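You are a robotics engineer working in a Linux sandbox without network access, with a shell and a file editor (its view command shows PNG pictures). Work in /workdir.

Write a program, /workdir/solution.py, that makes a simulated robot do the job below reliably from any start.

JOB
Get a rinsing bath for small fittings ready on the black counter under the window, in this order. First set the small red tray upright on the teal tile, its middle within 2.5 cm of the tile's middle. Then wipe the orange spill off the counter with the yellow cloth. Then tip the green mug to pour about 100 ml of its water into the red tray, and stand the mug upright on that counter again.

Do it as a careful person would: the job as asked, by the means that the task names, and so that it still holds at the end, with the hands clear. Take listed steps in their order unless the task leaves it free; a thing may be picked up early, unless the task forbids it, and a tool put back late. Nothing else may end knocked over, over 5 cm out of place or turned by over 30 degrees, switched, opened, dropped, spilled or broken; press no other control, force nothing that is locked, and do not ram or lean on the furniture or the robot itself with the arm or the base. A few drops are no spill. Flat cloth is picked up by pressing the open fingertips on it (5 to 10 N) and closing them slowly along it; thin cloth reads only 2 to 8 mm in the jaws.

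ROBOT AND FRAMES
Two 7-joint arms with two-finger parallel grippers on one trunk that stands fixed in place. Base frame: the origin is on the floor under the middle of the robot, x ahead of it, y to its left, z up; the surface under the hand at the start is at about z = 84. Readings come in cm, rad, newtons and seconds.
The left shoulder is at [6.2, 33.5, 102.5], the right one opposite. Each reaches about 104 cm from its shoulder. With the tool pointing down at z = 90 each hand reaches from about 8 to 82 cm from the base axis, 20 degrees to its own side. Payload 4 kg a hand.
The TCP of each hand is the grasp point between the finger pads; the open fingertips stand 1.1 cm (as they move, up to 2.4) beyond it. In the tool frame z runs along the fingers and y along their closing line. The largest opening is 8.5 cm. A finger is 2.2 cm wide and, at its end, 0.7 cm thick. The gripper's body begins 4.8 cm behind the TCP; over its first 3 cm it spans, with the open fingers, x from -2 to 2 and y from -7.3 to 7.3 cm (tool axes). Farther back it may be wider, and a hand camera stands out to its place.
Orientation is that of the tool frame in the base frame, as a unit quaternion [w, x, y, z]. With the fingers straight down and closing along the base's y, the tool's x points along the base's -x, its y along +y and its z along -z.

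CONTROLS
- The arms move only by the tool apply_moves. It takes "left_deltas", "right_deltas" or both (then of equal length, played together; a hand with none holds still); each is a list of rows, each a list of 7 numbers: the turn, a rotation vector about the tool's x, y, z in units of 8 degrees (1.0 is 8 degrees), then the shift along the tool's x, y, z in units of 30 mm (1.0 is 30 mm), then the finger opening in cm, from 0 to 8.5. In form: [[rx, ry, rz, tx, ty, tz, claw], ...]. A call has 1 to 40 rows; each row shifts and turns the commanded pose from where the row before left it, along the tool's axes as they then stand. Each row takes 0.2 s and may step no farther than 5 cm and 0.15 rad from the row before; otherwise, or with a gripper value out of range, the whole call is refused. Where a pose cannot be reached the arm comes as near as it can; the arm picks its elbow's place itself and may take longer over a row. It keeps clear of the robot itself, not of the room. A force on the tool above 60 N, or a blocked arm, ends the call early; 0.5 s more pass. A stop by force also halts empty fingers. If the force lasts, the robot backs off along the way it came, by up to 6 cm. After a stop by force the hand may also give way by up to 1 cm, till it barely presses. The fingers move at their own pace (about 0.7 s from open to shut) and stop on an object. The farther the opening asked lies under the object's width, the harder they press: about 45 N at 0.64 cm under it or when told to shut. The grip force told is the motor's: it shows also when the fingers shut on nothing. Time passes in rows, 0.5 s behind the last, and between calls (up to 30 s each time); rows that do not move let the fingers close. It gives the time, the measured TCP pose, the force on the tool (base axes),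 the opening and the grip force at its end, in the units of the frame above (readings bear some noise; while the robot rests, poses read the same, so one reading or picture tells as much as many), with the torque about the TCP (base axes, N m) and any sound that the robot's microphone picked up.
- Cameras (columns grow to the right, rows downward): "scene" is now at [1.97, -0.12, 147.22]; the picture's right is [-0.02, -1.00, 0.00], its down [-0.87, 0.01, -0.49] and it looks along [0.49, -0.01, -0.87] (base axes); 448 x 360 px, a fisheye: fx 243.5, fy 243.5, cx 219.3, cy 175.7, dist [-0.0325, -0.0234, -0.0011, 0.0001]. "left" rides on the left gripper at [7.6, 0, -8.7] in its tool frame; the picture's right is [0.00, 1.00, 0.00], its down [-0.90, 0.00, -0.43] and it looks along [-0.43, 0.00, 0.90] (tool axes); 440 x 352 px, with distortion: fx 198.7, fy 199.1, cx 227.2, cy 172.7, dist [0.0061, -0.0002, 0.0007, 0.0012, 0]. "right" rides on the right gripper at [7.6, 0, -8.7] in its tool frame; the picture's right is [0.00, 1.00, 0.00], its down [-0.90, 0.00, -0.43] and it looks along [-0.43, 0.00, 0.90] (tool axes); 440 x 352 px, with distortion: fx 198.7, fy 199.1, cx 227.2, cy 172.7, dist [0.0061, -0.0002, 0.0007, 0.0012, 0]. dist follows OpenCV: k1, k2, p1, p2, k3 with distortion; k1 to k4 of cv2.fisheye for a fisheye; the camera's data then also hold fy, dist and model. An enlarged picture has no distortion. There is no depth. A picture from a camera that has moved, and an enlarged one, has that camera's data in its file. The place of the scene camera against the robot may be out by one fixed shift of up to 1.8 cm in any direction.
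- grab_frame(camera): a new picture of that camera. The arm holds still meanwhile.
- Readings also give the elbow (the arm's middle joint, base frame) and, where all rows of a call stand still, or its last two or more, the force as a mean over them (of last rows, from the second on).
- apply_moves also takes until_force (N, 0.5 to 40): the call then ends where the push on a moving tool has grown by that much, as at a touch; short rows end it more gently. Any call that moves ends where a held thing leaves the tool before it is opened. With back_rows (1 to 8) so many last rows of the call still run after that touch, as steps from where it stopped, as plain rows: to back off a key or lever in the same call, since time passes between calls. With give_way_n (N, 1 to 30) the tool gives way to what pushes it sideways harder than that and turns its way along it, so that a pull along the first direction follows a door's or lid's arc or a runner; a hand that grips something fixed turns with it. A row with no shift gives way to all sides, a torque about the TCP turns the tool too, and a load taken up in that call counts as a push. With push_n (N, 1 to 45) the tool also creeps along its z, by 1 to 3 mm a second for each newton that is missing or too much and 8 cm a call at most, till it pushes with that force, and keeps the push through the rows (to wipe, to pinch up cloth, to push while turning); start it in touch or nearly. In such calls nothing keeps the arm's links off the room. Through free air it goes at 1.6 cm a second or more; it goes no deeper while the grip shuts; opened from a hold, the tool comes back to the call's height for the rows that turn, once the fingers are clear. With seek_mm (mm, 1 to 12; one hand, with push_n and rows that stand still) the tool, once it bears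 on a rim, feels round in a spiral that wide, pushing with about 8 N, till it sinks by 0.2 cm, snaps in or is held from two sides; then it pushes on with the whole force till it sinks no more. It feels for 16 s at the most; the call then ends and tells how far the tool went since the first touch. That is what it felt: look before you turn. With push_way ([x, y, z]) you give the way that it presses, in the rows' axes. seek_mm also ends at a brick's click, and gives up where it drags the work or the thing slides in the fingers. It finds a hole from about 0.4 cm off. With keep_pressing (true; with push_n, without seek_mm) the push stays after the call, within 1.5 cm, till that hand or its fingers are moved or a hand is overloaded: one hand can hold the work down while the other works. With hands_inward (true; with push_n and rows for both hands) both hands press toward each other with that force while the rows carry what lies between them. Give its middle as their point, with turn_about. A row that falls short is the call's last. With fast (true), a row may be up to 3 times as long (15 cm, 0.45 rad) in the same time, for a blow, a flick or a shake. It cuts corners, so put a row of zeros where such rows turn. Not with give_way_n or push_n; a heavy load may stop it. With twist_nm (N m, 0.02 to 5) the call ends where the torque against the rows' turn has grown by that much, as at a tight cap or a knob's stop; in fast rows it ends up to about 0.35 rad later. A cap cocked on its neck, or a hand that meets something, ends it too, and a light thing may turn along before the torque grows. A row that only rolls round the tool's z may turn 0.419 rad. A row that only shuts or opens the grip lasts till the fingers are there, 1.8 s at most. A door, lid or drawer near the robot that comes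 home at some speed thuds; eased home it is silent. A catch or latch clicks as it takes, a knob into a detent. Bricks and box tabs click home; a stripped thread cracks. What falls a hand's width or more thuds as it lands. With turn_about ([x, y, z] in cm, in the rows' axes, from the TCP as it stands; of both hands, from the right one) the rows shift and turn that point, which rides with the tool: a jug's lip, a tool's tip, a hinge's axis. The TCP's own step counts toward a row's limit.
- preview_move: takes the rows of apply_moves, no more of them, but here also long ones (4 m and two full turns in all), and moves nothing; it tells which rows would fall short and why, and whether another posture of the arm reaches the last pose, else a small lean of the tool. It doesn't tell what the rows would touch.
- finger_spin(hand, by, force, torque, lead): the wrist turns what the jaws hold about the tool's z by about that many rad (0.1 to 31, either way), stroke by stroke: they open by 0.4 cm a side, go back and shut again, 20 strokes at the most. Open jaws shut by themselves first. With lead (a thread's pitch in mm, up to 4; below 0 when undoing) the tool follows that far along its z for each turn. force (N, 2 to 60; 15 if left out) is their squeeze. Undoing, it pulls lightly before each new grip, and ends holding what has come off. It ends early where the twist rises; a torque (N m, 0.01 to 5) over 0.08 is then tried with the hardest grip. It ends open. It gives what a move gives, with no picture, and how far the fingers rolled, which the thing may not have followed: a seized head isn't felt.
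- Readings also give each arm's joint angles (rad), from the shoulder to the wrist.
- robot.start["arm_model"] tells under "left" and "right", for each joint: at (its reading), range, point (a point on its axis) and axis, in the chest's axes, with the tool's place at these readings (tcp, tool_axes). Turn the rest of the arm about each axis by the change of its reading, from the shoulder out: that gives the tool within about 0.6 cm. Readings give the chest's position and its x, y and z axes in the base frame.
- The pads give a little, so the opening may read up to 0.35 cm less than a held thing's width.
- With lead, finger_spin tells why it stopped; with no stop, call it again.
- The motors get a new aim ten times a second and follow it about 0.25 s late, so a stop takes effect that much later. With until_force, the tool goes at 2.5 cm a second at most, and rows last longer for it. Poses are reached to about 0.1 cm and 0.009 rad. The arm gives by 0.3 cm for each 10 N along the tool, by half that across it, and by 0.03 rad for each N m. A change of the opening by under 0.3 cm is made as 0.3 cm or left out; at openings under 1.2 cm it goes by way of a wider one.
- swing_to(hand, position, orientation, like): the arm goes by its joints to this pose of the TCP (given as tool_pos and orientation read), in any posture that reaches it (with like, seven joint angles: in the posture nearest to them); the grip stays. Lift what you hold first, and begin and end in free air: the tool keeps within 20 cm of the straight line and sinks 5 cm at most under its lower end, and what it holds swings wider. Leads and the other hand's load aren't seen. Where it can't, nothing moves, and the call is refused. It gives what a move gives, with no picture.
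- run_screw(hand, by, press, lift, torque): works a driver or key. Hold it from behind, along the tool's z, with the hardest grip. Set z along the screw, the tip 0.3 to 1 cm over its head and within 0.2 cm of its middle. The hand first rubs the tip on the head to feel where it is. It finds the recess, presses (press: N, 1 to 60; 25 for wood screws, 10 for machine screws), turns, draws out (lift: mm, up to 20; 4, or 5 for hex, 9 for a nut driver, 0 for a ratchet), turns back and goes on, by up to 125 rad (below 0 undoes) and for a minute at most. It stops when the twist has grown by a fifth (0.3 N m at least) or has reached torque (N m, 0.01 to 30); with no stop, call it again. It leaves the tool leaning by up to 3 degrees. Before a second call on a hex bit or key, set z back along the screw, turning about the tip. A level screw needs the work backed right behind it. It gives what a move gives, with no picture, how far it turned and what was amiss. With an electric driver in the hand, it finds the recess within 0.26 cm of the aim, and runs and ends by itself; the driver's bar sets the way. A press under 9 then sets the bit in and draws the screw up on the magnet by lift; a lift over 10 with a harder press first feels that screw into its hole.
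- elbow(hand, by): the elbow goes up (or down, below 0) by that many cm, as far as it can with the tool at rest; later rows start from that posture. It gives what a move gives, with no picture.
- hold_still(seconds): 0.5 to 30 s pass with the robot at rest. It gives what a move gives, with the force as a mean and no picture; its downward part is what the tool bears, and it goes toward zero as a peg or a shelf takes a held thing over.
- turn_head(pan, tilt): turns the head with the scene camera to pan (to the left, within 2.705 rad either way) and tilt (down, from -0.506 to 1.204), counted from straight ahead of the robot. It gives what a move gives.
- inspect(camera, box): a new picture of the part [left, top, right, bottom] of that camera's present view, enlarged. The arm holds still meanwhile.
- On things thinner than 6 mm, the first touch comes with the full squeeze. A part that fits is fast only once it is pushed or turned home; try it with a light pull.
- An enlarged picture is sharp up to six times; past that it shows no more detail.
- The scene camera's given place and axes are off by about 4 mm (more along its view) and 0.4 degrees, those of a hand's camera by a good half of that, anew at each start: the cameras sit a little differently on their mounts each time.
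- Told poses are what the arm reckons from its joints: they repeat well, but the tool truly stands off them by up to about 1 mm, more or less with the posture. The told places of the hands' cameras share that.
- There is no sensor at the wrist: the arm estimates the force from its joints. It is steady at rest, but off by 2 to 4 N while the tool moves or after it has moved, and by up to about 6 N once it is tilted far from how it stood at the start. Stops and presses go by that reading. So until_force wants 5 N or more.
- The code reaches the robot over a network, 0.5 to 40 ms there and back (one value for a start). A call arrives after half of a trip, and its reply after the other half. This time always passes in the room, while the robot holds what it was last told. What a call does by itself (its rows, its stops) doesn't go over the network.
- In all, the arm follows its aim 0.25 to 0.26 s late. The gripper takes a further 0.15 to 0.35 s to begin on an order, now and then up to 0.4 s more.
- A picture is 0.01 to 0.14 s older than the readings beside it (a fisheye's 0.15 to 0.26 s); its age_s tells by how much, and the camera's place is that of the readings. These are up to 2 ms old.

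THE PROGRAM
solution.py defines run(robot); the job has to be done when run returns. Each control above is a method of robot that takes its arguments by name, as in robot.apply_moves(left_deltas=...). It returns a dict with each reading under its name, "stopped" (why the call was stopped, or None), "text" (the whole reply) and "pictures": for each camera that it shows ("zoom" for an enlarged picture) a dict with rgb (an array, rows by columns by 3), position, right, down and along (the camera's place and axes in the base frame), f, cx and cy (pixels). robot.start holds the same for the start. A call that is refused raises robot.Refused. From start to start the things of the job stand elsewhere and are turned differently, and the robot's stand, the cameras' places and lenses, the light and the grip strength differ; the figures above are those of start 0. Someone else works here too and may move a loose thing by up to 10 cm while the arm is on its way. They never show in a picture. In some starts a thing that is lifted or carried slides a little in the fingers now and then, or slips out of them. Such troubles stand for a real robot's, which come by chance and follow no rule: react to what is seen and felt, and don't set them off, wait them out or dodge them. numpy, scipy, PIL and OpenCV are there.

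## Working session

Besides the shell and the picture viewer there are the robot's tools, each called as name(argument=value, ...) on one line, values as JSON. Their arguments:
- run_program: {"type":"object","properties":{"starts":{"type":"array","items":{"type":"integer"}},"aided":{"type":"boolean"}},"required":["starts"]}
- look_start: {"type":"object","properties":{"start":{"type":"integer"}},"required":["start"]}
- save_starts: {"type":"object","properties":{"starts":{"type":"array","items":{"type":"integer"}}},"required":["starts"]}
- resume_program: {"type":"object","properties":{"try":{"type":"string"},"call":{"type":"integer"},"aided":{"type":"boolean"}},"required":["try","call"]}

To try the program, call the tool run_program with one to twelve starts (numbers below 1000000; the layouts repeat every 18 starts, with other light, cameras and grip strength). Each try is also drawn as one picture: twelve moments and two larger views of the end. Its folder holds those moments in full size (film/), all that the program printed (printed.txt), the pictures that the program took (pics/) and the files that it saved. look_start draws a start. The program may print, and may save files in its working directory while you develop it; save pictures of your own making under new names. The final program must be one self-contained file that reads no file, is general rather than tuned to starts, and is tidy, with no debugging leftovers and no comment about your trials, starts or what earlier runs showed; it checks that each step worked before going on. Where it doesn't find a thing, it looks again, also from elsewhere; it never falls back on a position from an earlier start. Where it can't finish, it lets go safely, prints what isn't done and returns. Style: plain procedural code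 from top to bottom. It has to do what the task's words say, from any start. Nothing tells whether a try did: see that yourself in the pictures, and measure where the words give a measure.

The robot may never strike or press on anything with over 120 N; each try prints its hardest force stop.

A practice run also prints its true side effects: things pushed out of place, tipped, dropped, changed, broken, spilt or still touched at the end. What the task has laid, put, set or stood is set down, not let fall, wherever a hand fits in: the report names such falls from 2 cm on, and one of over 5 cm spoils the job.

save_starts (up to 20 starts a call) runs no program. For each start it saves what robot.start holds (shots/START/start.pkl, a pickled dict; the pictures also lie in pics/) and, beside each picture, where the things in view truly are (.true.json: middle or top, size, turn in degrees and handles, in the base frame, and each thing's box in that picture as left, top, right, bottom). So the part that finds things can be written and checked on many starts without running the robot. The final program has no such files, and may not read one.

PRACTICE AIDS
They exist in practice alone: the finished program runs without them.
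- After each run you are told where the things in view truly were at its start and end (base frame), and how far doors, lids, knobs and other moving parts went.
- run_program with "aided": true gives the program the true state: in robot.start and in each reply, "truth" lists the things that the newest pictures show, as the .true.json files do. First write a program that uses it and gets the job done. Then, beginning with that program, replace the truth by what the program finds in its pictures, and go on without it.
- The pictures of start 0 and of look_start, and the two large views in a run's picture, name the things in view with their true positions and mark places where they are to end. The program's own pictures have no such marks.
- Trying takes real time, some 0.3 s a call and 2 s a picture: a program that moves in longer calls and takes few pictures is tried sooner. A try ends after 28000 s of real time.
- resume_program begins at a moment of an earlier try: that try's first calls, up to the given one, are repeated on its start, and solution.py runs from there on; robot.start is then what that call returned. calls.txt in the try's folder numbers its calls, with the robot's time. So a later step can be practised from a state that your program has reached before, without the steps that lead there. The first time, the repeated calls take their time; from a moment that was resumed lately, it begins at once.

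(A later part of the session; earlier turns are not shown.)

```bash
cd /workdir; ls; ls runs; wc -l src/*.py; cat src/a_head.py src/b_vision.py
```

```text
__pycache__
dev
pics
runs
shots
solution.py
src
start0
viz
002_start1
003_start4
004_start4
005_start8
006_start8
007_start8
008_start8
009_start8
  114 src/a_head.py
  314 src/b_vision.py
  222 src/c_motion.py
  155 src/d_tray.py
  195 src/f_mug.py
   20 src/x_debug.py
   10 src/z_run.py
 1030 total
"""Set the red tray on the teal tile, wipe up the orange spill, pour 100 ml from the green mug.

Lengths are in cm, angles in rad. A pose is a pair (position, rotation matrix) in the base frame.
"""
import itertools

import cv2
import numpy as np
from scipy.optimize import brentq, least_squares
from scipy.spatial.transform import Rotation

COUNTER_Z, COUNTER_DEPTH = 84.0, 60.0
TILE_HALF, TILE_HEIGHT = (10.0, 5.0), 0.9
TRAY_RIM_HALF, TRAY_FOOT_HALF, TRAY_WALL_HALF, TRAY_HEIGHT = (7.45, 5.45), (6.95, 4.95), (6.82, 4.82), 3.5
MUG_RIM, MUG_FOOT, MUG_HEIGHT, MUG_WALL, MUG_FLOOR = 5.0, 4.25, 12.0, 0.3, 0.5
MUG_TAPER = np.arctan((MUG_RIM - MUG_FOOT) / MUG_HEIGHT)
HANDLE_LINE = [(5.6, 10.3), (6.6, 10.3), (7.6, 10.2), (8.5, 9.6), (8.7, 8.4), (8.6, 7.0), (8.3, 5.6),
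               (7.5, 4.5), (6.4, 3.9), (5.4, 3.6)]  # (from the axis, above the foot)
WANTED_ML = 100.0
LIP_PAST_MIDDLE, RIM_CLEARANCE = 1.5, 0.9
TIP_STEP, TIP_HOLD, TIP_EXTRA = 0.04, 1, 0.05

SIDE = {"left": 1, "right": -1}
UPPER_ARM, FOREARM, WRIST_TO_TCP = 42.07, 31.44, 30.95
CAMERA_IN_TOOL = np.array([7.6, 0.0, -8.7])
JAWS_AJAR = 3.2
HAND_BULK = np.array([[0, 6, -6], [0, -6, -6], [9.5, 0, -9], [-9.5, 0, -9], [9.5, 0, -17], [0, 0, -33]])

# Hue range (degrees) and least saturation, after white balance.
COLOURS = {"red": (-20, 14, 0.40), "warm": (15, 62, 0.30), "green": (85, 158, 0.24),
           "teal": (163, 205, 0.30), "blue": (208, 235, 0.40)}

UP = np.array([0.0, 0.0, 1.0])
rad = np.radians
state = {}


# ---------------------------------------------------------------- geometry

def turn(vector):
    return Rotation.from_rotvec(vector).as_matrix()


def turn_vector(matrix):
    return Rotation.from_matrix(matrix).as_rotvec()


def heading(angle):
    return np.array([np.cos(angle), np.sin(angle), 0.0])


def bearing(vector):
    return np.arctan2(vector[1], vector[0])


def wrap(angle, period=2 * np.pi):
    return (angle + period / 2) % period - period / 2


def on_counter(place, height=0.0):
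    return np.array([place[0], place[1], COUNTER_Z + height])


def gap(a, b):
    return float(np.hypot(a[0] - b[0], a[1] - b[1]))


def compose(outer, inner):
    return outer[0] + outer[1] @ inner[0], outer[1] @ inner[1]


def inverse(pose):
    return -pose[1].T @ pose[0], pose[1].T


def raised(pose, height):
    return pose[0] + height * UP, pose[1]


def standing(place, height=0.0):
    """Pose of the foot of an upright thing at place = (x, y, yaw)."""
    return on_counter(place, height), turn(place[2] * UP)


def placed(pose, points):
    return pose[0] + np.asarray(points) @ pose[1].T


def leaning_tool(toward, lean):
    """Tool pointing down, leaned so that it also points along a heading, with the camera on that side."""
    z = np.sin(lean) * heading(toward) - np.cos(lean) * UP
    x = np.cos(lean) * heading(toward) + np.sin(lean) * UP
    return np.column_stack([x, np.cross(z, x), z])


def ring(radius, z, count=48):
    a = np.linspace(0, 2 * np.pi, count, endpoint=False)
    return np.column_stack([radius * np.cos(a), radius * np.sin(a), np.full(count, z)])


def rounded_box(half, corner, z):
    a = np.linspace(0, np.pi / 2, 5)
    quarter = np.column_stack([half[0] - corner + corner * np.cos(a), half[1] - corner + corner * np.sin(a),
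                               np.full(5, z)])
    return np.vstack([quarter * [sx, sy, 1] for sx in (1, -1) for sy in (1, -1)])


TILE_SHAPE = rounded_box(TILE_HALF, 0.05, TILE_HEIGHT)
TRAY_SHAPE = np.vstack([rounded_box(TRAY_RIM_HALF, 1.6, TRAY_HEIGHT),
                        rounded_box(TRAY_RIM_HALF, 1.6, TRAY_HEIGHT - 0.3), rounded_box(TRAY_FOOT_HALF, 1.0, 0.2)])
MUG_SHAPE = np.vstack([ring(MUG_RIM, MUG_HEIGHT), ring(MUG_FOOT, 0.0)])
HANDLE_SHAPE = np.array([(r, 0.0, z) for r, z in HANDLE_LINE])


# ---------------------------------------------------------------- pictures

def project(picture, points):
    d = np.asarray(points, float) - picture["position"]
    x, y, z = d @ picture["right"], d @ picture["down"], d @ picture["along"]
    k = picture.get("dist")
    if picture.get("model") == "fisheye":
        r = np.hypot(x, y) + 1e-9
        t = np.arctan2(r, z)
        scale = t * (1 + k[0] * t ** 2 + k[1] * t ** 4 + k[2] * t ** 6 + k[3] * t ** 8) / r
        a, b = x * scale, y * scale
    else:
        a, b = x / np.maximum(z, 0.5), y / np.maximum(z, 0.5)
        if k is not None:
            r2 = np.minimum(a * a + b * b, 4.0)
            scale = 1 + k[0] * r2 + k[1] * r2 ** 2 + k[4] * r2 ** 3
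            a, b = (a * scale + 2 * k[2] * a * b + k[3] * (r2 + 2 * a * a),
                    b * scale + 2 * k[3] * a * b + k[2] * (r2 + 2 * b * b))
    return np.stack([picture["cx"] + picture["f"] * a, picture["cy"] + picture.get("fy", picture["f"]) * b], -1)


def on_level(picture, pixels, z):
    """Where the rays of these pixels meet the level z; rays that don't point down land far away."""
    a = (pixels[..., 0] - picture["cx"]) / picture["f"]
    b = (pixels[..., 1] - picture["cy"]) / picture.get("fy", picture["f"])
    if picture.get("model") == "fisheye":
        k, r = picture["dist"], np.hypot(a, b) + 1e-9
        t = r
        for _ in range(6):
            t = np.minimum(r / (1 + k[0] * t ** 2 + k[1] * t ** 4 + k[2] * t ** 6 + k[3] * t ** 8), 1.4)
        a, b = a * np.tan(t) / r, b * np.tan(t) / r
    elif picture.get("dist") is not None:
        flat = np.stack([a, b], -1).reshape(-1, 1, 2)
        a, b = cv2.undistortPoints(flat, np.eye(3), np.asarray(picture["dist"], float))[:, 0].T.reshape(2, *a.shape)
    rays = a[..., None] * picture["right"] + b[..., None] * picture["down"] + picture["along"]
    return picture["position"] + rays * ((z - picture["position"][2]) / np.minimum(rays[..., 2], -1e-3))[..., None]


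def sample(image, pixels):
    pixels = np.asarray(pixels, np.float32)
    flat = pixels if pixels.ndim == 3 else pixels[None]
    values = cv2.remap(image.astype(np.float32), flat[..., 0], flat[..., 1], cv2.INTER_LINEAR)
    return values if pixels.ndim == 3 else values[0]


def in_view(picture, pixels, margin=2):
    rows, columns = picture["rgb"].shape[:2]
    return np.all((pixels >= margin) & (pixels <= [columns - 1 - margin, rows - 1 - margin]), axis=-1)


def hue_saturation_value(picture):
    """The picture in HSV, white-balanced on its grey parts."""
    if "hsv" not in picture:
        rgb = cv2.GaussianBlur(np.asarray(picture["rgb"], np.float32) / 255, (0, 0), 0.8)
        raw = cv2.cvtColor(rgb, cv2.COLOR_RGB2HSV)
        grey = (raw[..., 1] < 0.33) & (raw[..., 2] > 0.1) & (raw[..., 2] < 0.5)
        white = np.median(rgb[grey], axis=0) if grey.sum() > 500 else np.ones(3)
        picture["hsv"] = cv2.cvtColor((rgb * white.mean() / white).astype(np.float32), cv2.COLOR_RGB2HSV)
    return picture["hsv"]


def colour_mask(picture, colour):
    low, high, saturation = COLOURS[colour]
    h, s, v = np.moveaxis(hue_saturation_value(picture), -1, 0)
    mask = ((h - low) % 360 <= high - low) & (s > saturation) & (s * v > 0.045)
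    if colour != "green" and mask.sum() > 20:
        mask &= s * v > 0.3 * np.percentile((s * v)[mask], 75)  # leaves out mirror images in the counter
    return mask.astype(np.uint8)


def blobs(picture, colour, height, near=None, within=20.0):
    """Patches of a colour over the counter, largest first, as (mask, middle, area in cm2) at that height."""
    mask = colour_mask(picture, colour)
    _, labels, stats, _ = cv2.connectedComponentsWithStats(mask)
    found = []
    for label in 1 + np.flatnonzero(stats[1:, cv2.CC_STAT_AREA] >= 6):
        rows, columns = np.nonzero(labels == label)
        pixels = np.column_stack([columns, rows]).astype(float)
        points = on_level(picture, pixels, COUNTER_Z + height)
        across = on_level(picture, pixels + [1, 0], COUNTER_Z + height) - points
        along = on_level(picture, pixels + [0, 1], COUNTER_Z + height) - points
        areas = np.abs(np.cross(across, along)[:, 2]) + 1e-9
        middle = np.average(points, axis=0, weights=areas)
        if -height - 4 < wall_distance(middle) < COUNTER_DEPTH + 4 and (near is None or gap(middle, near) < within):
            found.append((labels == label, middle, areas.sum()))
    return sorted(found, key=lambda blob: -blob[2])


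def wall_distance(points):
    slope, offset = state["wall"]
    points = np.asarray(points)
    return (offset + slope * points[..., 1] - points[..., 0]) / np.hypot(1, slope)


def find_wall(picture):
    """Slope and offset of the line x = offset + slope * y where the dark counter meets the pale wall."""
    xs, ys = np.arange(55, 130, 0.5), np.arange(-50, 51, 2.0)
    grid = np.stack([*np.meshgrid(xs, ys), np.full((len(ys), len(xs)), COUNTER_Z)], -1)
    hsv = sample(hue_saturation_value(picture), project(picture, grid))
    bright = np.log(hsv[..., 2] + 0.03)
    bright[hsv[..., 1] > 0.35] = np.percentile(bright, 20)
    total = np.cumsum(bright, axis=1)
    inner = np.arange(16, len(xs) - 16)
    step = sum((total[:, inner + n] - 2 * total[:, inner] + total[:, inner - n]) / n for n in (3, 16)) / 2
    best = (-np.inf, 0.0, 0.0)
    for slope in np.arange(-0.3, 0.301, 0.01):
        shifted = np.array([np.interp(xs[inner] + slope * y, xs[inner], row) for y, row in zip(ys, step)])
        score = np.clip(shifted, 0, 0.8).mean(axis=0)
        best = max(best, (score.max(), slope, xs[inner][score.argmax()]))
    return best[1:] if best[0] > 0.2 else None


def outline(picture, mask):
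    contours, _ = cv2.findContours(mask.astype(np.uint8), cv2.RETR_EXTERNAL, cv2.CHAIN_APPROX_NONE)
    pixels = np.vstack([c[:, 0] for c in contours]).astype(float)
    pixels = pixels[in_view(picture, pixels)]
    return pixels[::max(1, len(pixels) // 300)]


def outside_by(picture, points, pixels):
    """How far (px) each pixel lies outside the silhouette of a convex body."""
    corners = project(picture, points)
    hull = corners[cv2.convexHull(corners.astype(np.float32), returnPoints=False)[:, 0]]
    edges = np.roll(hull, -1, axis=0) - hull
    normals = np.column_stack([edges[:, 1], -edges[:, 0]]) / (np.linalg.norm(edges, axis=1)[:, None] + 1e-9)
    return (pixels @ normals.T - np.sum(normals * hull, axis=1)).max(axis=1) + 0.5


def fit_silhouette(picture, mask, body, guesses, prior=None):
    """Fit body(parameters) to a mask's outline. Gives the parameters and the share of the silhouette that is borne out."""
    pixels = outline(picture, mask)
    if len(pixels) < 12:
        return np.array(guesses[0], float), 0.0
    per_cm = picture["f"] / np.linalg.norm(body(guesses[0]).mean(axis=0) - picture["position"])
    fine = max(0.7, 0.08 * per_cm)

    def misfit(parameters):
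        residuals = outside_by(picture, body(parameters), pixels)
        return residuals if prior is None else np.concatenate([residuals, prior(parameters)])

    fits = []
    for guess in guesses:
        for scale in (max(2.0, per_cm), fine):
            result = least_squares(misfit, guess, loss="cauchy", f_scale=scale, max_nfev=30)
            guess = result.x
        beyond = np.mean(result.fun[:len(pixels)] > 4 * fine)
        fits.append((result.cost * (1 + 2 * beyond), len(fits), result.x))
    best = min(fits)[2]
    matched = pixels[np.abs(outside_by(picture, body(best), pixels)) < 2.5 * fine] - project(picture, body(best)).mean(axis=0)
    sectors = np.unique(np.floor(np.arctan2(matched[:, 1], matched[:, 0]) / rad(15)))
    return best, len(sectors) / 24


def find_box(picture, colour, shape, height, near=None):
    """Place (x, y, yaw) of the tile or the tray, standing at this height over the counter."""
    patches = [b for b in blobs(picture, colour, height + shape[:, 2].max(), near) if b[2] > 4]
    if not patches:
        return None
    patches = [b for b in patches if gap(b[1], patches[0][1]) < 22]
    middle = np.average([b[1] for b in patches], axis=0, weights=[b[2] for b in patches])
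    guesses = [[middle[0], middle[1], yaw] for yaw in rad([0, 30, 60, 90, 120, 150])]
    if near is not None:
        guesses.append(near[:3])
    place, share = fit_silhouette(picture, np.any([b[0] for b in patches], axis=0),
                                  lambda p: placed(standing(p, height), shape), guesses)
    place[2] = wrap(place[2], np.pi)
    state["share"] = share
    return place if share > 0.28 else None


def find_tile(picture, near=None):
    return find_box(picture, "teal", TILE_SHAPE, 0.0, near)


def find_tray(picture, near=None, height=0.0):
    return find_box(picture, "red", TRAY_SHAPE, height, near)


def mug_mask(picture, near=None):
    patches = [b for b in blobs(picture, "green", MUG_HEIGHT / 2, near, 25.0) if b[2] > 2]
    patches = [b for b in patches if gap(b[1], patches[0][1]) < 16]
    if sum(b[2] for b in patches) < 25:
        return None, None
    return (np.any([b[0] for b in patches], axis=0),
            np.average([b[1] for b in patches], axis=0, weights=[b[2] for b in patches]))


def find_mug(picture, near=None):
    """Place (x, y, way of the handle) of the mug standing on the counter."""
    mask, middle = mug_mask(picture, near)
    if mask is None:
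        return None
    guesses = [middle[:2]] + [middle[:2] + 2.5 * heading(a)[:2] for a in rad([0, 90, 180, 270])]
    axis, share = fit_silhouette(picture, mask, lambda p: on_counter(p) + MUG_SHAPE, guesses)
    state["share"] = share
    if share < 0.45:
        return None
    ways, scores = rad(np.arange(0, 360, 3.0)), []
    for way in ways:
        pixels = project(picture, placed(standing([*axis, way]), HANDLE_SHAPE))
        showing = (outside_by(picture, on_counter(axis) + MUG_SHAPE, pixels) > 1.5) & in_view(picture, pixels)
        expected = 0.1 if near is not None and abs(wrap(way - near[2])) < 0.2 else 0.0
        scores.append(np.sum((sample(mask, pixels) - 0.15) * showing) + expected)
    scores = np.convolve(np.tile(scores, 3), np.ones(3), "same")[len(ways):-len(ways)]
    return np.array([*axis, wrap(ways[scores.argmax()])])


def inner_radius(height):
    return MUG_FOOT - MUG_WALL + height * np.tan(MUG_TAPER)


def water_ml(level):
    low, high = inner_radius(MUG_FLOOR), inner_radius(level)
    return np.pi * (level - MUG_FLOOR) * (low * low + low * high + high * high) / 3


def kept_ml(tilt):
    """What the mug holds when tilted that far."""
    heights = np.linspace(MUG_FLOOR, MUG_HEIGHT, 200)
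    radii = inner_radius(heights)
    edge = np.clip((inner_radius(MUG_HEIGHT) - (MUG_HEIGHT - heights) / np.tan(tilt)) / radii, -1, 1)
    return np.mean(radii ** 2 * (np.arccos(edge) - edge * np.sqrt(1 - edge ** 2))) * (MUG_HEIGHT - MUG_FLOOR)


def tilt_keeping(ml):
    return brentq(lambda tilt: kept_ml(tilt) - np.clip(ml, 5, 600), 0.01, 1.57)


def fit_rim(picture, mask, pose):
    """The mug's pose, shifted so that its silhouette fits."""
    shift, share = fit_silhouette(picture, mask, lambda d: placed(pose, MUG_SHAPE) + d, [np.zeros(3)])
    return (pose[0] + shift, pose[1]), share


def fit_water(picture, pose):
    """Middle of the water's surface and its level in a nearly upright mug, from the edge between grey and green."""
    rgb = cv2.GaussianBlur(np.asarray(picture["rgb"], np.float32), (0, 0), 1.0)
    greenness = (2 * rgb[..., 1] - rgb[..., 0] - rgb[..., 2]) / (rgb.sum(axis=-1) + 20)
    opening = placed(pose, ring(MUG_RIM - MUG_WALL - 0.25, MUG_HEIGHT))
    spokes = ring(1.0, 0.0, 72)

    def across_edge(middle, level, offsets):
        pixels = project(picture, middle + (inner_radius(level) + offsets)[None, :, None] * spokes[:, None])
        seen = outside_by(picture, opening, pixels.reshape(-1, 2)).reshape(len(spokes), -1) < 0
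        return pixels, sample(greenness, pixels), seen & in_view(picture, pixels)

    def contrast(level):
        _, green, seen = across_edge(placed(pose, level * UP), level, np.array([-0.8, -0.4, -0.15, 0.15, 0.4, 0.8]))
        return np.sum((green * [-1, -1, -1, 1, 1, 1]).sum(axis=1).clip(0) * seen.all(axis=1))

    level = max(np.arange(1.0, 10.0, 0.1), key=contrast)
    middle = placed(pose, level * UP)
    for span in (1.0, 0.4):
        offsets = np.arange(-span, span + 0.01, 0.02)
        pixels, green, seen = across_edge(middle, level, offsets)
        rise = cv2.GaussianBlur(np.gradient(green, axis=1), (21, 1), 3)
        spoke, at = np.arange(len(spokes)), np.clip((rise * seen).argmax(axis=1), 8, len(offsets) - 9)
        strength = (green[spoke, at + 8] - green[spoke, at - 8]) * seen[spoke, at - 8] * seen[spoke, at + 8]
        edge = pixels[spoke, at][strength > max(0.08, 0.4 * np.percentile(strength, 85))]
        if len(edge) < 14:
            return None

        def misfit(p):
            on_axis = placed(pose, p[2] * UP)
            radii = np.linalg.norm((on_level(picture, edge, on_axis[2]) - on_axis)[:, :2] - p[:2], axis=1)
            return np.concatenate([radii - inner_radius(p[2]), 0.03 * p[:2]])

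        result = least_squares(misfit, [*(middle - placed(pose, level * UP))[:2], level], loss="cauchy", f_scale=0.04)
        level = result.x[2]
        middle = placed(pose, level * UP) + [*result.x[:2], 0]
    state["edge"] = (len(edge), np.median(np.abs(result.fun)))
    return (middle, level) if np.sum(np.abs(result.fun[:-2]) < 0.08) >= 14 else None


def gauge_mug(picture, pose):
    """Refined pose of a nearly upright mug and the water in it (ml); None for what can't be made out."""
    mask, _ = mug_mask(picture, pose[0])
    if mask is None:
        return None, None
    pose, share = fit_rim(picture, mask, pose)
    if share < 0.35:
        return None, None
    water = fit_water(picture, pose)
    if water is not None: state["level"] = water[1]; debug("gauge", share, water[0] - placed(pose, water[1] * UP), water[1], state["edge"])
    return pose, None if water is None else water_ml(water[1])


def find_cloth_and_spill(picture):
    """The yellow cloth is the large warm-coloured patch, the spill the smaller and redder one."""
    hue = hue_saturation_value(picture)[..., 0]
    patches = [b for b in blobs(picture, "warm", 0.0) if b[2] > 6 and 3 < wall_distance(b[1]) < COUNTER_DEPTH]
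    if not patches or patches[0][2] < 150:
        return None, None
    cloth_hue = np.median(hue[patches[0][0]])
    redder = [b for b in patches[1:] if np.median(hue[b[0]]) < cloth_hue - 3]
    return patch_points(picture, patches[0][0]), patch_points(picture, redder[0][0]) if redder else None


def patch_points(picture, mask, step=0.5):
    """Evenly spaced points of the counter that a mask covers."""
    corners = on_level(picture, np.column_stack(np.nonzero(mask)[::-1]).astype(float), COUNTER_Z)
    low, high = np.maximum(corners.min(axis=0), -150), np.minimum(corners.max(axis=0), 150)
    xs, ys = np.meshgrid(np.arange(low[0], high[0] + step, step), np.arange(low[1], high[1] + step, step))
    grid = np.stack([xs, ys, np.full_like(xs, COUNTER_Z)], -1)
    points = grid[sample(mask, project(picture, grid)) > 0.5]
    return points if len(points) else corners


def find_clutter(picture):
    """Points of the counter that coloured things other than the mug cover."""
    patches = [b for colour in ("red", "teal", "warm", "blue") for b in blobs(picture, colour, 0.0) if b[2] > 6]
    return np.vstack([patch_points(picture, b[0], 1.0) for b in patches] + [np.zeros((1, 3))])
```

```bash
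cd /workdir; cat src/c_motion.py src/d_tray.py
```

```text
# ---------------------------------------------------------------- arms

def tool_pose(hand):
    w, x, y, z = state["reply"][hand + "_orientation"]
    return np.array(state["reply"][hand + "_tool_pos"], float), Rotation.from_quat([x, y, z, w]).as_matrix()


def jaw_width(hand):
    return state["reply"][hand + "_gripper_width"]


def shoulder(hand):
    return np.array([6.2, 33.5 * SIDE[hand], 102.5])


def strain(hand, pose):
    """How awkward a tool pose is for the arm with its elbow up; infinite if out of reach or too near the wall."""
    position, axes = pose
    reach = position - WRIST_TO_TCP * axes[:, 2] - shoulder(hand)
    length = np.linalg.norm(reach)
    if not 26.5 < length < 73.0 or wall_distance(placed(pose, HAND_BULK)).min() < 4.5:
        return np.inf
    along = reach / length
    upward = (UP - along[2] * along) / np.sqrt(1 - along[2] ** 2)
    part = (UPPER_ARM ** 2 - FOREARM ** 2 + length ** 2) / (2 * length)
    forearm = (reach - part * along - np.sqrt(UPPER_ARM ** 2 - part ** 2) * upward) / FOREARM
    hinge = np.array([-along[1], along[0], 0.0]) / np.hypot(along[0], along[1])
    straight = forearm @ axes[:, 2]
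    hinge = hinge - (hinge @ axes[:, 2]) * (forearm + axes[:, 2]) / (1 + straight + 1e-9)
    bend, roll = np.arccos(np.clip(straight, -1, 1)), np.arctan2(-hinge @ axes[:, 0], -hinge @ axes[:, 1])
    if bend > 1.97 or abs(roll) > 2.5:
        return np.inf
    return ((max(0, length - 65) / 4) ** 2 + (max(0, 34 - length) / 4) ** 2 + (max(0, bend - 1.5) / 0.25) ** 2
            + (max(0, 0.4 - bend) / 0.3) ** 2 + (roll / 1.2) ** 2)


def between(first, last, share):
    return (first[0] + share * (last[0] - first[0]), first[1] @ turn(share * turn_vector(first[1].T @ last[1])))


def rows_through(start, poses, claw, step, turn_step):
    rows = []
    for pose in poses:
        spin = turn_vector(start[1].T @ pose[1])
        count = max(1, int(np.ceil(max(np.linalg.norm(pose[0] - start[0]) / step, np.linalg.norm(spin) / turn_step))))
        for n in range(count):
            shift = (start[1] @ turn(spin * n / count)).T @ (pose[0] - start[0]) / count
            rows.append([*(spin / count / rad(8)).tolist(), *(shift / 3).tolist(), float(claw)])
        start = pose
    return rows


def can_follow(robot, hand, poses):
    rows = rows_through(tool_pose(hand), poses, 4.0, 200.0, 3.0)
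    try:
        text = robot.preview_move(**{hand + "_deltas": rows})["text"]
    except robot.Refused as refusal:
        debug("preview refused", refusal)
        return False
    debug("preview", text)
    return "would fall short" not in text


def play(robot, hand, rows, **options):
    """Run rows; true if all of them ran."""
    state["parked"].discard(hand)
    for first in range(0, len(rows), 40):
        reply = state["reply"] = robot.apply_moves(**{hand + "_deltas": rows[first:first + 40]}, **options)
        trace(hand, reply)
        if reply["stopped"] or any("out of reach" in key for key in reply):
            return False
    state["claw"][hand] = rows[-1][6]
    return True


def move(robot, hand, poses, claw=None, step=4.0, turn_step=0.14, **options):
    claw = state["claw"][hand] = state["claw"][hand] if claw is None else claw
    return play(robot, hand, rows_through(tool_pose(hand), poses, claw, step, turn_step), **options)


def set_jaws(robot, hand, *openings):
    play(robot, hand, [[0, 0, 0, 0, 0, 0, float(opening)] for opening in openings])


def pause(robot, seconds):
    state["reply"] = robot.hold_still(seconds=seconds)


def lower_to_touch(robot, hand, pose, force=6.0):
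    """Go slowly toward a pose; true if something was met on the way."""
    move(robot, hand, [pose], step=0.3, until_force=force)
    return bool(state["reply"]["stopped"])


def travel_height(pose):
    return raised(pose, max(0.0, COUNTER_Z + MUG_HEIGHT + 7.0 - pose[0][2]))


def rise(robot, hand):
    """Take the empty hand up above everything on the counter, drawing it in if the arm is stretched."""
    high = travel_height(tool_pose(hand))
    if high[0][2] > tool_pose(hand)[0][2] + 0.5:
        inward = -heading(bearing(high[0] - shoulder(hand)))
        ends = [(high[0] + n * inward, high[1]) for n in range(0, 12, 2)]
        move(robot, hand, [next((end for end in ends if strain(hand, end) < np.inf), high)])


def park(robot, hand):
    """Bring the empty hand out to its side in a relaxed posture, clear of the head camera's view."""
    if hand in state["parked"]:
        return
    rise(robot, hand)
    side = SIDE[hand] * rad(45)
    rest = shoulder(hand) + 36 * heading(side) + 12 * UP, leaning_tool(side, 0.1)
    if hand in state["unwound"]:
        move(robot, hand, [between(tool_pose(hand), rest, 0.5)], 8.5)
    x, y, z, w = Rotation.from_matrix(rest[1]).as_quat().tolist()
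    try:
        state["reply"] = robot.swing_to(hand=hand, position=rest[0].tolist(), orientation=[w, x, y, z],
                                        like=[-0.785, 0.1, 0.0, 1.5, 0.0, 1.45, 0.0])
    except robot.Refused as refusal:
        debug("swing refused", refusal)
        move(robot, hand, [rest])
    trace(hand, state["reply"])
    state["unwound"].add(hand)
    state["parked"].add(hand)


def bring(robot, hand, pose, claw):
    """Take the empty hand to a pose over the counter, with the other hand out of the way."""
    park(robot, "left" if hand == "right" else "right")
    if gap(tool_pose(hand)[0], pose[0]) > 8:
        rise(robot, hand)
    for _ in range(2):
        route = [travel_height(pose), pose] if pose[0][2] < COUNTER_Z + MUG_HEIGHT + 5 < tool_pose(hand)[0][2] else [pose]
        if can_follow(robot, hand, route):
            return move(robot, hand, route, claw)
        if hand in state["parked"]:
            break
        park(robot, hand)
    return False


# ---------------------------------------------------------------- looking

def aim_head(robot, pan, tilt):
    if state["head"] != (pan, tilt):
        state["reply"] = robot.turn_head(pan=pan, tilt=tilt)
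        state["head"] = pan, tilt
        pause(robot, 0.5)


def snapshot(robot, camera):
    return robot.grab_frame(camera=camera)["pictures"][camera]


def enlarged(robot, camera, whole, points):
    """An enlarged picture of the part of a camera's view that holds these points."""
    rows, columns = whole["rgb"].shape[:2]
    pixels = project(whole, points)
    middle = np.clip((pixels.min(axis=0) + pixels.max(axis=0)) / 2, 30, [columns - 30, rows - 30])
    half = np.maximum(np.ptp(pixels, axis=0) / 2, 25)
    box = np.clip([*(middle - half), *(middle + half)], 0, [columns, rows, columns, rows])
    return robot.inspect(camera=camera, box=[int(edge) for edge in box])["pictures"]["zoom"]


def around(place, radius, height=0.0):
    return on_counter(place) + np.vstack([ring(radius, 0.0, 12), ring(radius, height, 12)])


def head_closeup(robot, place, radius, height=0.0):
    if abs(bearing(place) - state["head"][0]) > 0.55:
        aim_head(robot, float(bearing(place)), 0.8)
    return enlarged(robot, "scene", snapshot(robot, "scene"), around(place, radius, height))


def survey(robot, finder, what):
    """Find something with the head camera, trying several directions and then the hand cameras."""
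    for hand in SIDE:
        park(robot, hand)
    for pan, tilt in ((0.0, 0.75), (-0.45, 0.8), (0.45, 0.8), (0.0, 0.55)):
        aim_head(robot, pan, tilt)
        found = finder(snapshot(robot, "scene"))
        if found is not None:
            return found
    for hand, y in (("right", -40.0), ("right", -10.0), ("left", 30.0)):
        if bring(robot, hand, (np.array([45.0, y, 120.0]), leaning_tool(0.0, 0.8)), 8.5):
            found = finder(snapshot(robot, hand))
            if found is not None:
                return found
    raise RuntimeError("can't find " + what)


def view_poses(hand, target):
    """Tool poses from which the hand's camera sees a point from above, the best first."""
    options = []
    for swing, lean in itertools.product(rad([0, -25, 25, -50, 50]), rad([15, 25, 35, 45, 55, 62])):
        axes = leaning_tool(bearing(target - shoulder(hand)) + swing, lean)
        sight = axes @ [-0.33, 0.0, 0.944]
        camera = target - sight * (COUNTER_Z + MUG_HEIGHT + 19 - target[2]) / -sight[2]
        pose = camera - axes @ CAMERA_IN_TOOL, axes
        options.append((strain(hand, pose) + ((lean - 0.4) / 0.25) ** 2, len(options), pose))
    return [(cost, pose) for cost, _, pose in sorted(options) if cost < np.inf]


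def best_viewer(target):
    return min(SIDE, key=lambda hand: gap(target, shoulder(hand)))


def look_from_above(robot, hand, place, height, finder, what):
    """Place of a thing by a hand's camera, following it if it is no longer where it was."""
    for _ in range(4):
        if any(bring(robot, hand, pose, 8.5) for _, pose in view_poses(hand, on_counter(place, height))[:3]):
            found = finder(snapshot(robot, hand), place)
            if found is not None and gap(found, place) < 5:
                return found
            place = survey(robot, finder, what) if found is None else found
        else:
            hand = "left" if hand == "right" else "right"
    raise RuntimeError("can't get a close look at " + what)


# ---------------------------------------------------------------- holding things by their wall

def hovering(pose):
    return pose[0] + 4.0 * UP - 1.0 * pose[1][:, 2], pose[1]


def approach_and_grip(robot, hand, grasp, place, height, finder, period):
    """Grip a standing thing at a grasp given in its own frame. Gives its place, and whether it is held."""
    pose = compose(standing(place, height), grasp)
    if not bring(robot, hand, hovering(pose), JAWS_AJAR):
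        return place, False
    for _ in range(3):
        seen = finder(snapshot(robot, hand), place)
        if seen is None:
            return place, False
        seen[2] = place[2] + wrap(seen[2] - place[2], period)
        if gap(seen, place) > 2.5 or abs(seen[2] - place[2]) > 0.35:
            return seen, False
        settled, place = gap(seen, place) < 0.7, seen
        pose = compose(standing(place, height), grasp)
        if settled:
            break
        move(robot, hand, [hovering(pose)])
    if not move(robot, hand, [raised(pose, 3.0), pose], step=0.5, until_force=8.0):
        move(robot, hand, [hovering(pose)])
        return place, False
    set_jaws(robot, hand, 2.0, 1.2, 0.0, 0.0)
    if 0.15 < jaw_width(hand) < 1.6:
        return place, True
    let_go(robot, hand)
    return place, False


def let_go(robot, hand):
    set_jaws(robot, hand, 1.5, JAWS_AJAR)
    state["held"] = None
    move(robot, hand, [raised(tool_pose(hand), 3.0), hovering(tool_pose(hand))], step=1.5)


def still_held(hand):
    return jaw_width(hand) > 0.12


# ---------------------------------------------------------------- the tray

def tray_grasps():
    """Tool poses in the tray's frame that pinch the middle of a wall, each with its lean."""
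    for wall, side, lean in itertools.product(range(4), (1, -1), rad([0, 10, 20, 28, 36, 42])):
        position = heading(wall * np.pi / 2) * TRAY_WALL_HALF[wall % 2] + 3.45 * UP
        toward = wall * np.pi / 2 + side * np.pi / 2
        yield (position - np.sin(lean) * heading(toward), leaning_tool(toward, lean)), lean


def plan_tray(tray, height, tile):
    """Hand, grasp and final yaw, such that the tray ends lengthwise to an easy way of pouring."""
    yaws = rad(np.arange(0, 180, 15))
    pour_costs = [min(option[0] for option in pour_options([tile[0], tile[1], yaw])) for yaw in yaws]
    plans = []
    for hand, (grasp, lean) in itertools.product(SIDE, tray_grasps()):
        pick = compose(standing(tray, height), grasp)
        cost = max(strain(hand, pick), strain(hand, hovering(pick))) + (lean / 0.45) ** 2
        if cost == np.inf:
            continue
        for (yaw, pour_cost), flip in itertools.product(zip(yaws, pour_costs), (0, np.pi)):
            put = compose(standing([tile[0], tile[1], yaw + flip], TILE_HEIGHT), grasp)
            turning = wrap(yaw + flip - tray[2])
            total = (cost + max(strain(hand, put), strain(hand, hovering(put))) + min(pour_cost, 50)
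                     + 0.3 * turning ** 2 + 0.3 * abs(wrap(yaw - tile[2], np.pi)))
            if total < np.inf and abs(turning) < 2.7:
                plans.append((total, len(plans), hand, grasp, yaw + flip))
    return [plan[2:] for plan in sorted(plans)]


def tray_height(tray, tile):
    """How high the tray stands: on the tile or beside it."""
    offset = placed(inverse(standing(tile)), on_counter(tray))
    return TILE_HEIGHT if np.all(np.abs(offset[:2]) < np.add(TILE_HALF, 1.0)) else 0.0


def look_at_tray_and_tile(robot, hand, tray, tile):
    tile = look_from_above(robot, hand, tile, TILE_HEIGHT, find_tile, "the teal tile")
    if gap(tray, tile) < 8:
        seen = find_tray(snapshot(robot, hand), tray, TILE_HEIGHT)
        if seen is not None and gap(seen, tile) < 8:
            return seen, tile
    height = tray_height(tray, tile)
    return look_from_above(robot, hand, tray, height + TRAY_HEIGHT, lambda picture, near=None: find_tray(
        picture, near, height), "the red tray"), tile


def carry_tray(robot, hand, grasp, tray, tile, yaw, tile_by_head, mug):
    """Carry the gripped tray over the tile and set it down there."""
    height = 3.0 if path_distance(tray, tile, mug) > 17 else MUG_HEIGHT + 2.5
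    if height > 3.0 and path_distance(tray, tile, mug) > min(gap(tray, mug), gap(tile, mug)) - 1.0:
        height = 3.0
    start = raised(tool_pose(hand), height)
    move(robot, hand, [start, compose(standing([tile[0], tile[1], yaw], height), grasp)], step=2.0, turn_step=0.1)
    if not still_held(hand):
        return
    now = find_tile(head_closeup(robot, tile, 20.0), tile_by_head)
    if now is not None and tile_by_head is not None and gap(now, tile_by_head) > 1.0:
        debug("tile moved", now - tile_by_head)
        tile = tile + now - tile_by_head
    goal = compose(standing([tile[0], tile[1], yaw], TILE_HEIGHT), grasp)
    if move(robot, hand, [raised(goal, height - TILE_HEIGHT), raised(goal, 1.8)], step=1.5):
        lower_to_touch(robot, hand, raised(goal, -0.4), 5.0)


def path_distance(start, end, place):
    way = np.subtract(end[:2], start[:2])
    share = np.clip(np.subtract(place[:2], start[:2]) @ way / (way @ way + 1e-9), 0, 1)
    return gap(start[:2] + share * way, place)


def set_tray_on_tile(robot, within=1.2):
    """Gives the places of tray and tile once the tray's middle is that near the tile's."""
    tile = survey(robot, find_tile, "the teal tile")
    tray = survey(robot, find_tray, "the red tray")
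    mug = survey(robot, find_mug, "the green mug")
    hand = best_viewer((tile + tray) / 2 * [1, 1, 0])
    for attempt in range(8):
        tray, tile = look_at_tray_and_tile(robot, hand, tray, tile)
        debug("tray", tray, "tile", tile); truth("tag tray", "wall tile")
        if gap(tray, tile) < (within if attempt < 4 else 2.0):
            return tray, tile
        tile_by_head = find_tile(head_closeup(robot, tile, 20.0), tile)
        height = tray_height(tray, tile)
        plans = plan_tray(tray, height, tile)
        if not plans:
            raise RuntimeError("the tray or the tile is out of reach")
        for hand, grasp, yaw in plans[:60:4]:
            pick = compose(standing(tray, height), grasp)
            put = compose(standing([tile[0], tile[1], yaw], TILE_HEIGHT), grasp)
            if can_follow(robot, hand, [hovering(pick), pick, raised(pick, 3.0), hovering(put), put]):
                break
        debug("tray plan", hand, grasp[0], grasp[1][:, 2], np.degrees(yaw))
        tray, held = approach_and_grip(robot, hand, grasp, tray, height,
                                       lambda picture, near: find_tray(picture, near, height), np.pi)
        if held:
            state["held"] = hand, tool_pose(hand)[0][2]
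            carry_tray(robot, hand, grasp, tray, tile, yaw, tile_by_head, mug)
            tray = np.array([*compose(tool_pose(hand), inverse(grasp))[0][:2], yaw])
            put_down(robot)
    raise RuntimeError("the tray isn't on the middle of the tile")


def put_down(robot):
    """Lower whatever is held until it stands, and let go."""
    hand, grip_z = state["held"]
    position, axes = tool_pose(hand)
    if still_held(hand) and state["reply"]["stopped"] is None and position[2] > grip_z + 1.2:
        lower_to_touch(robot, hand, (np.array([position[0], position[1], grip_z - 0.5]), axes))
    let_go(robot, hand)
```

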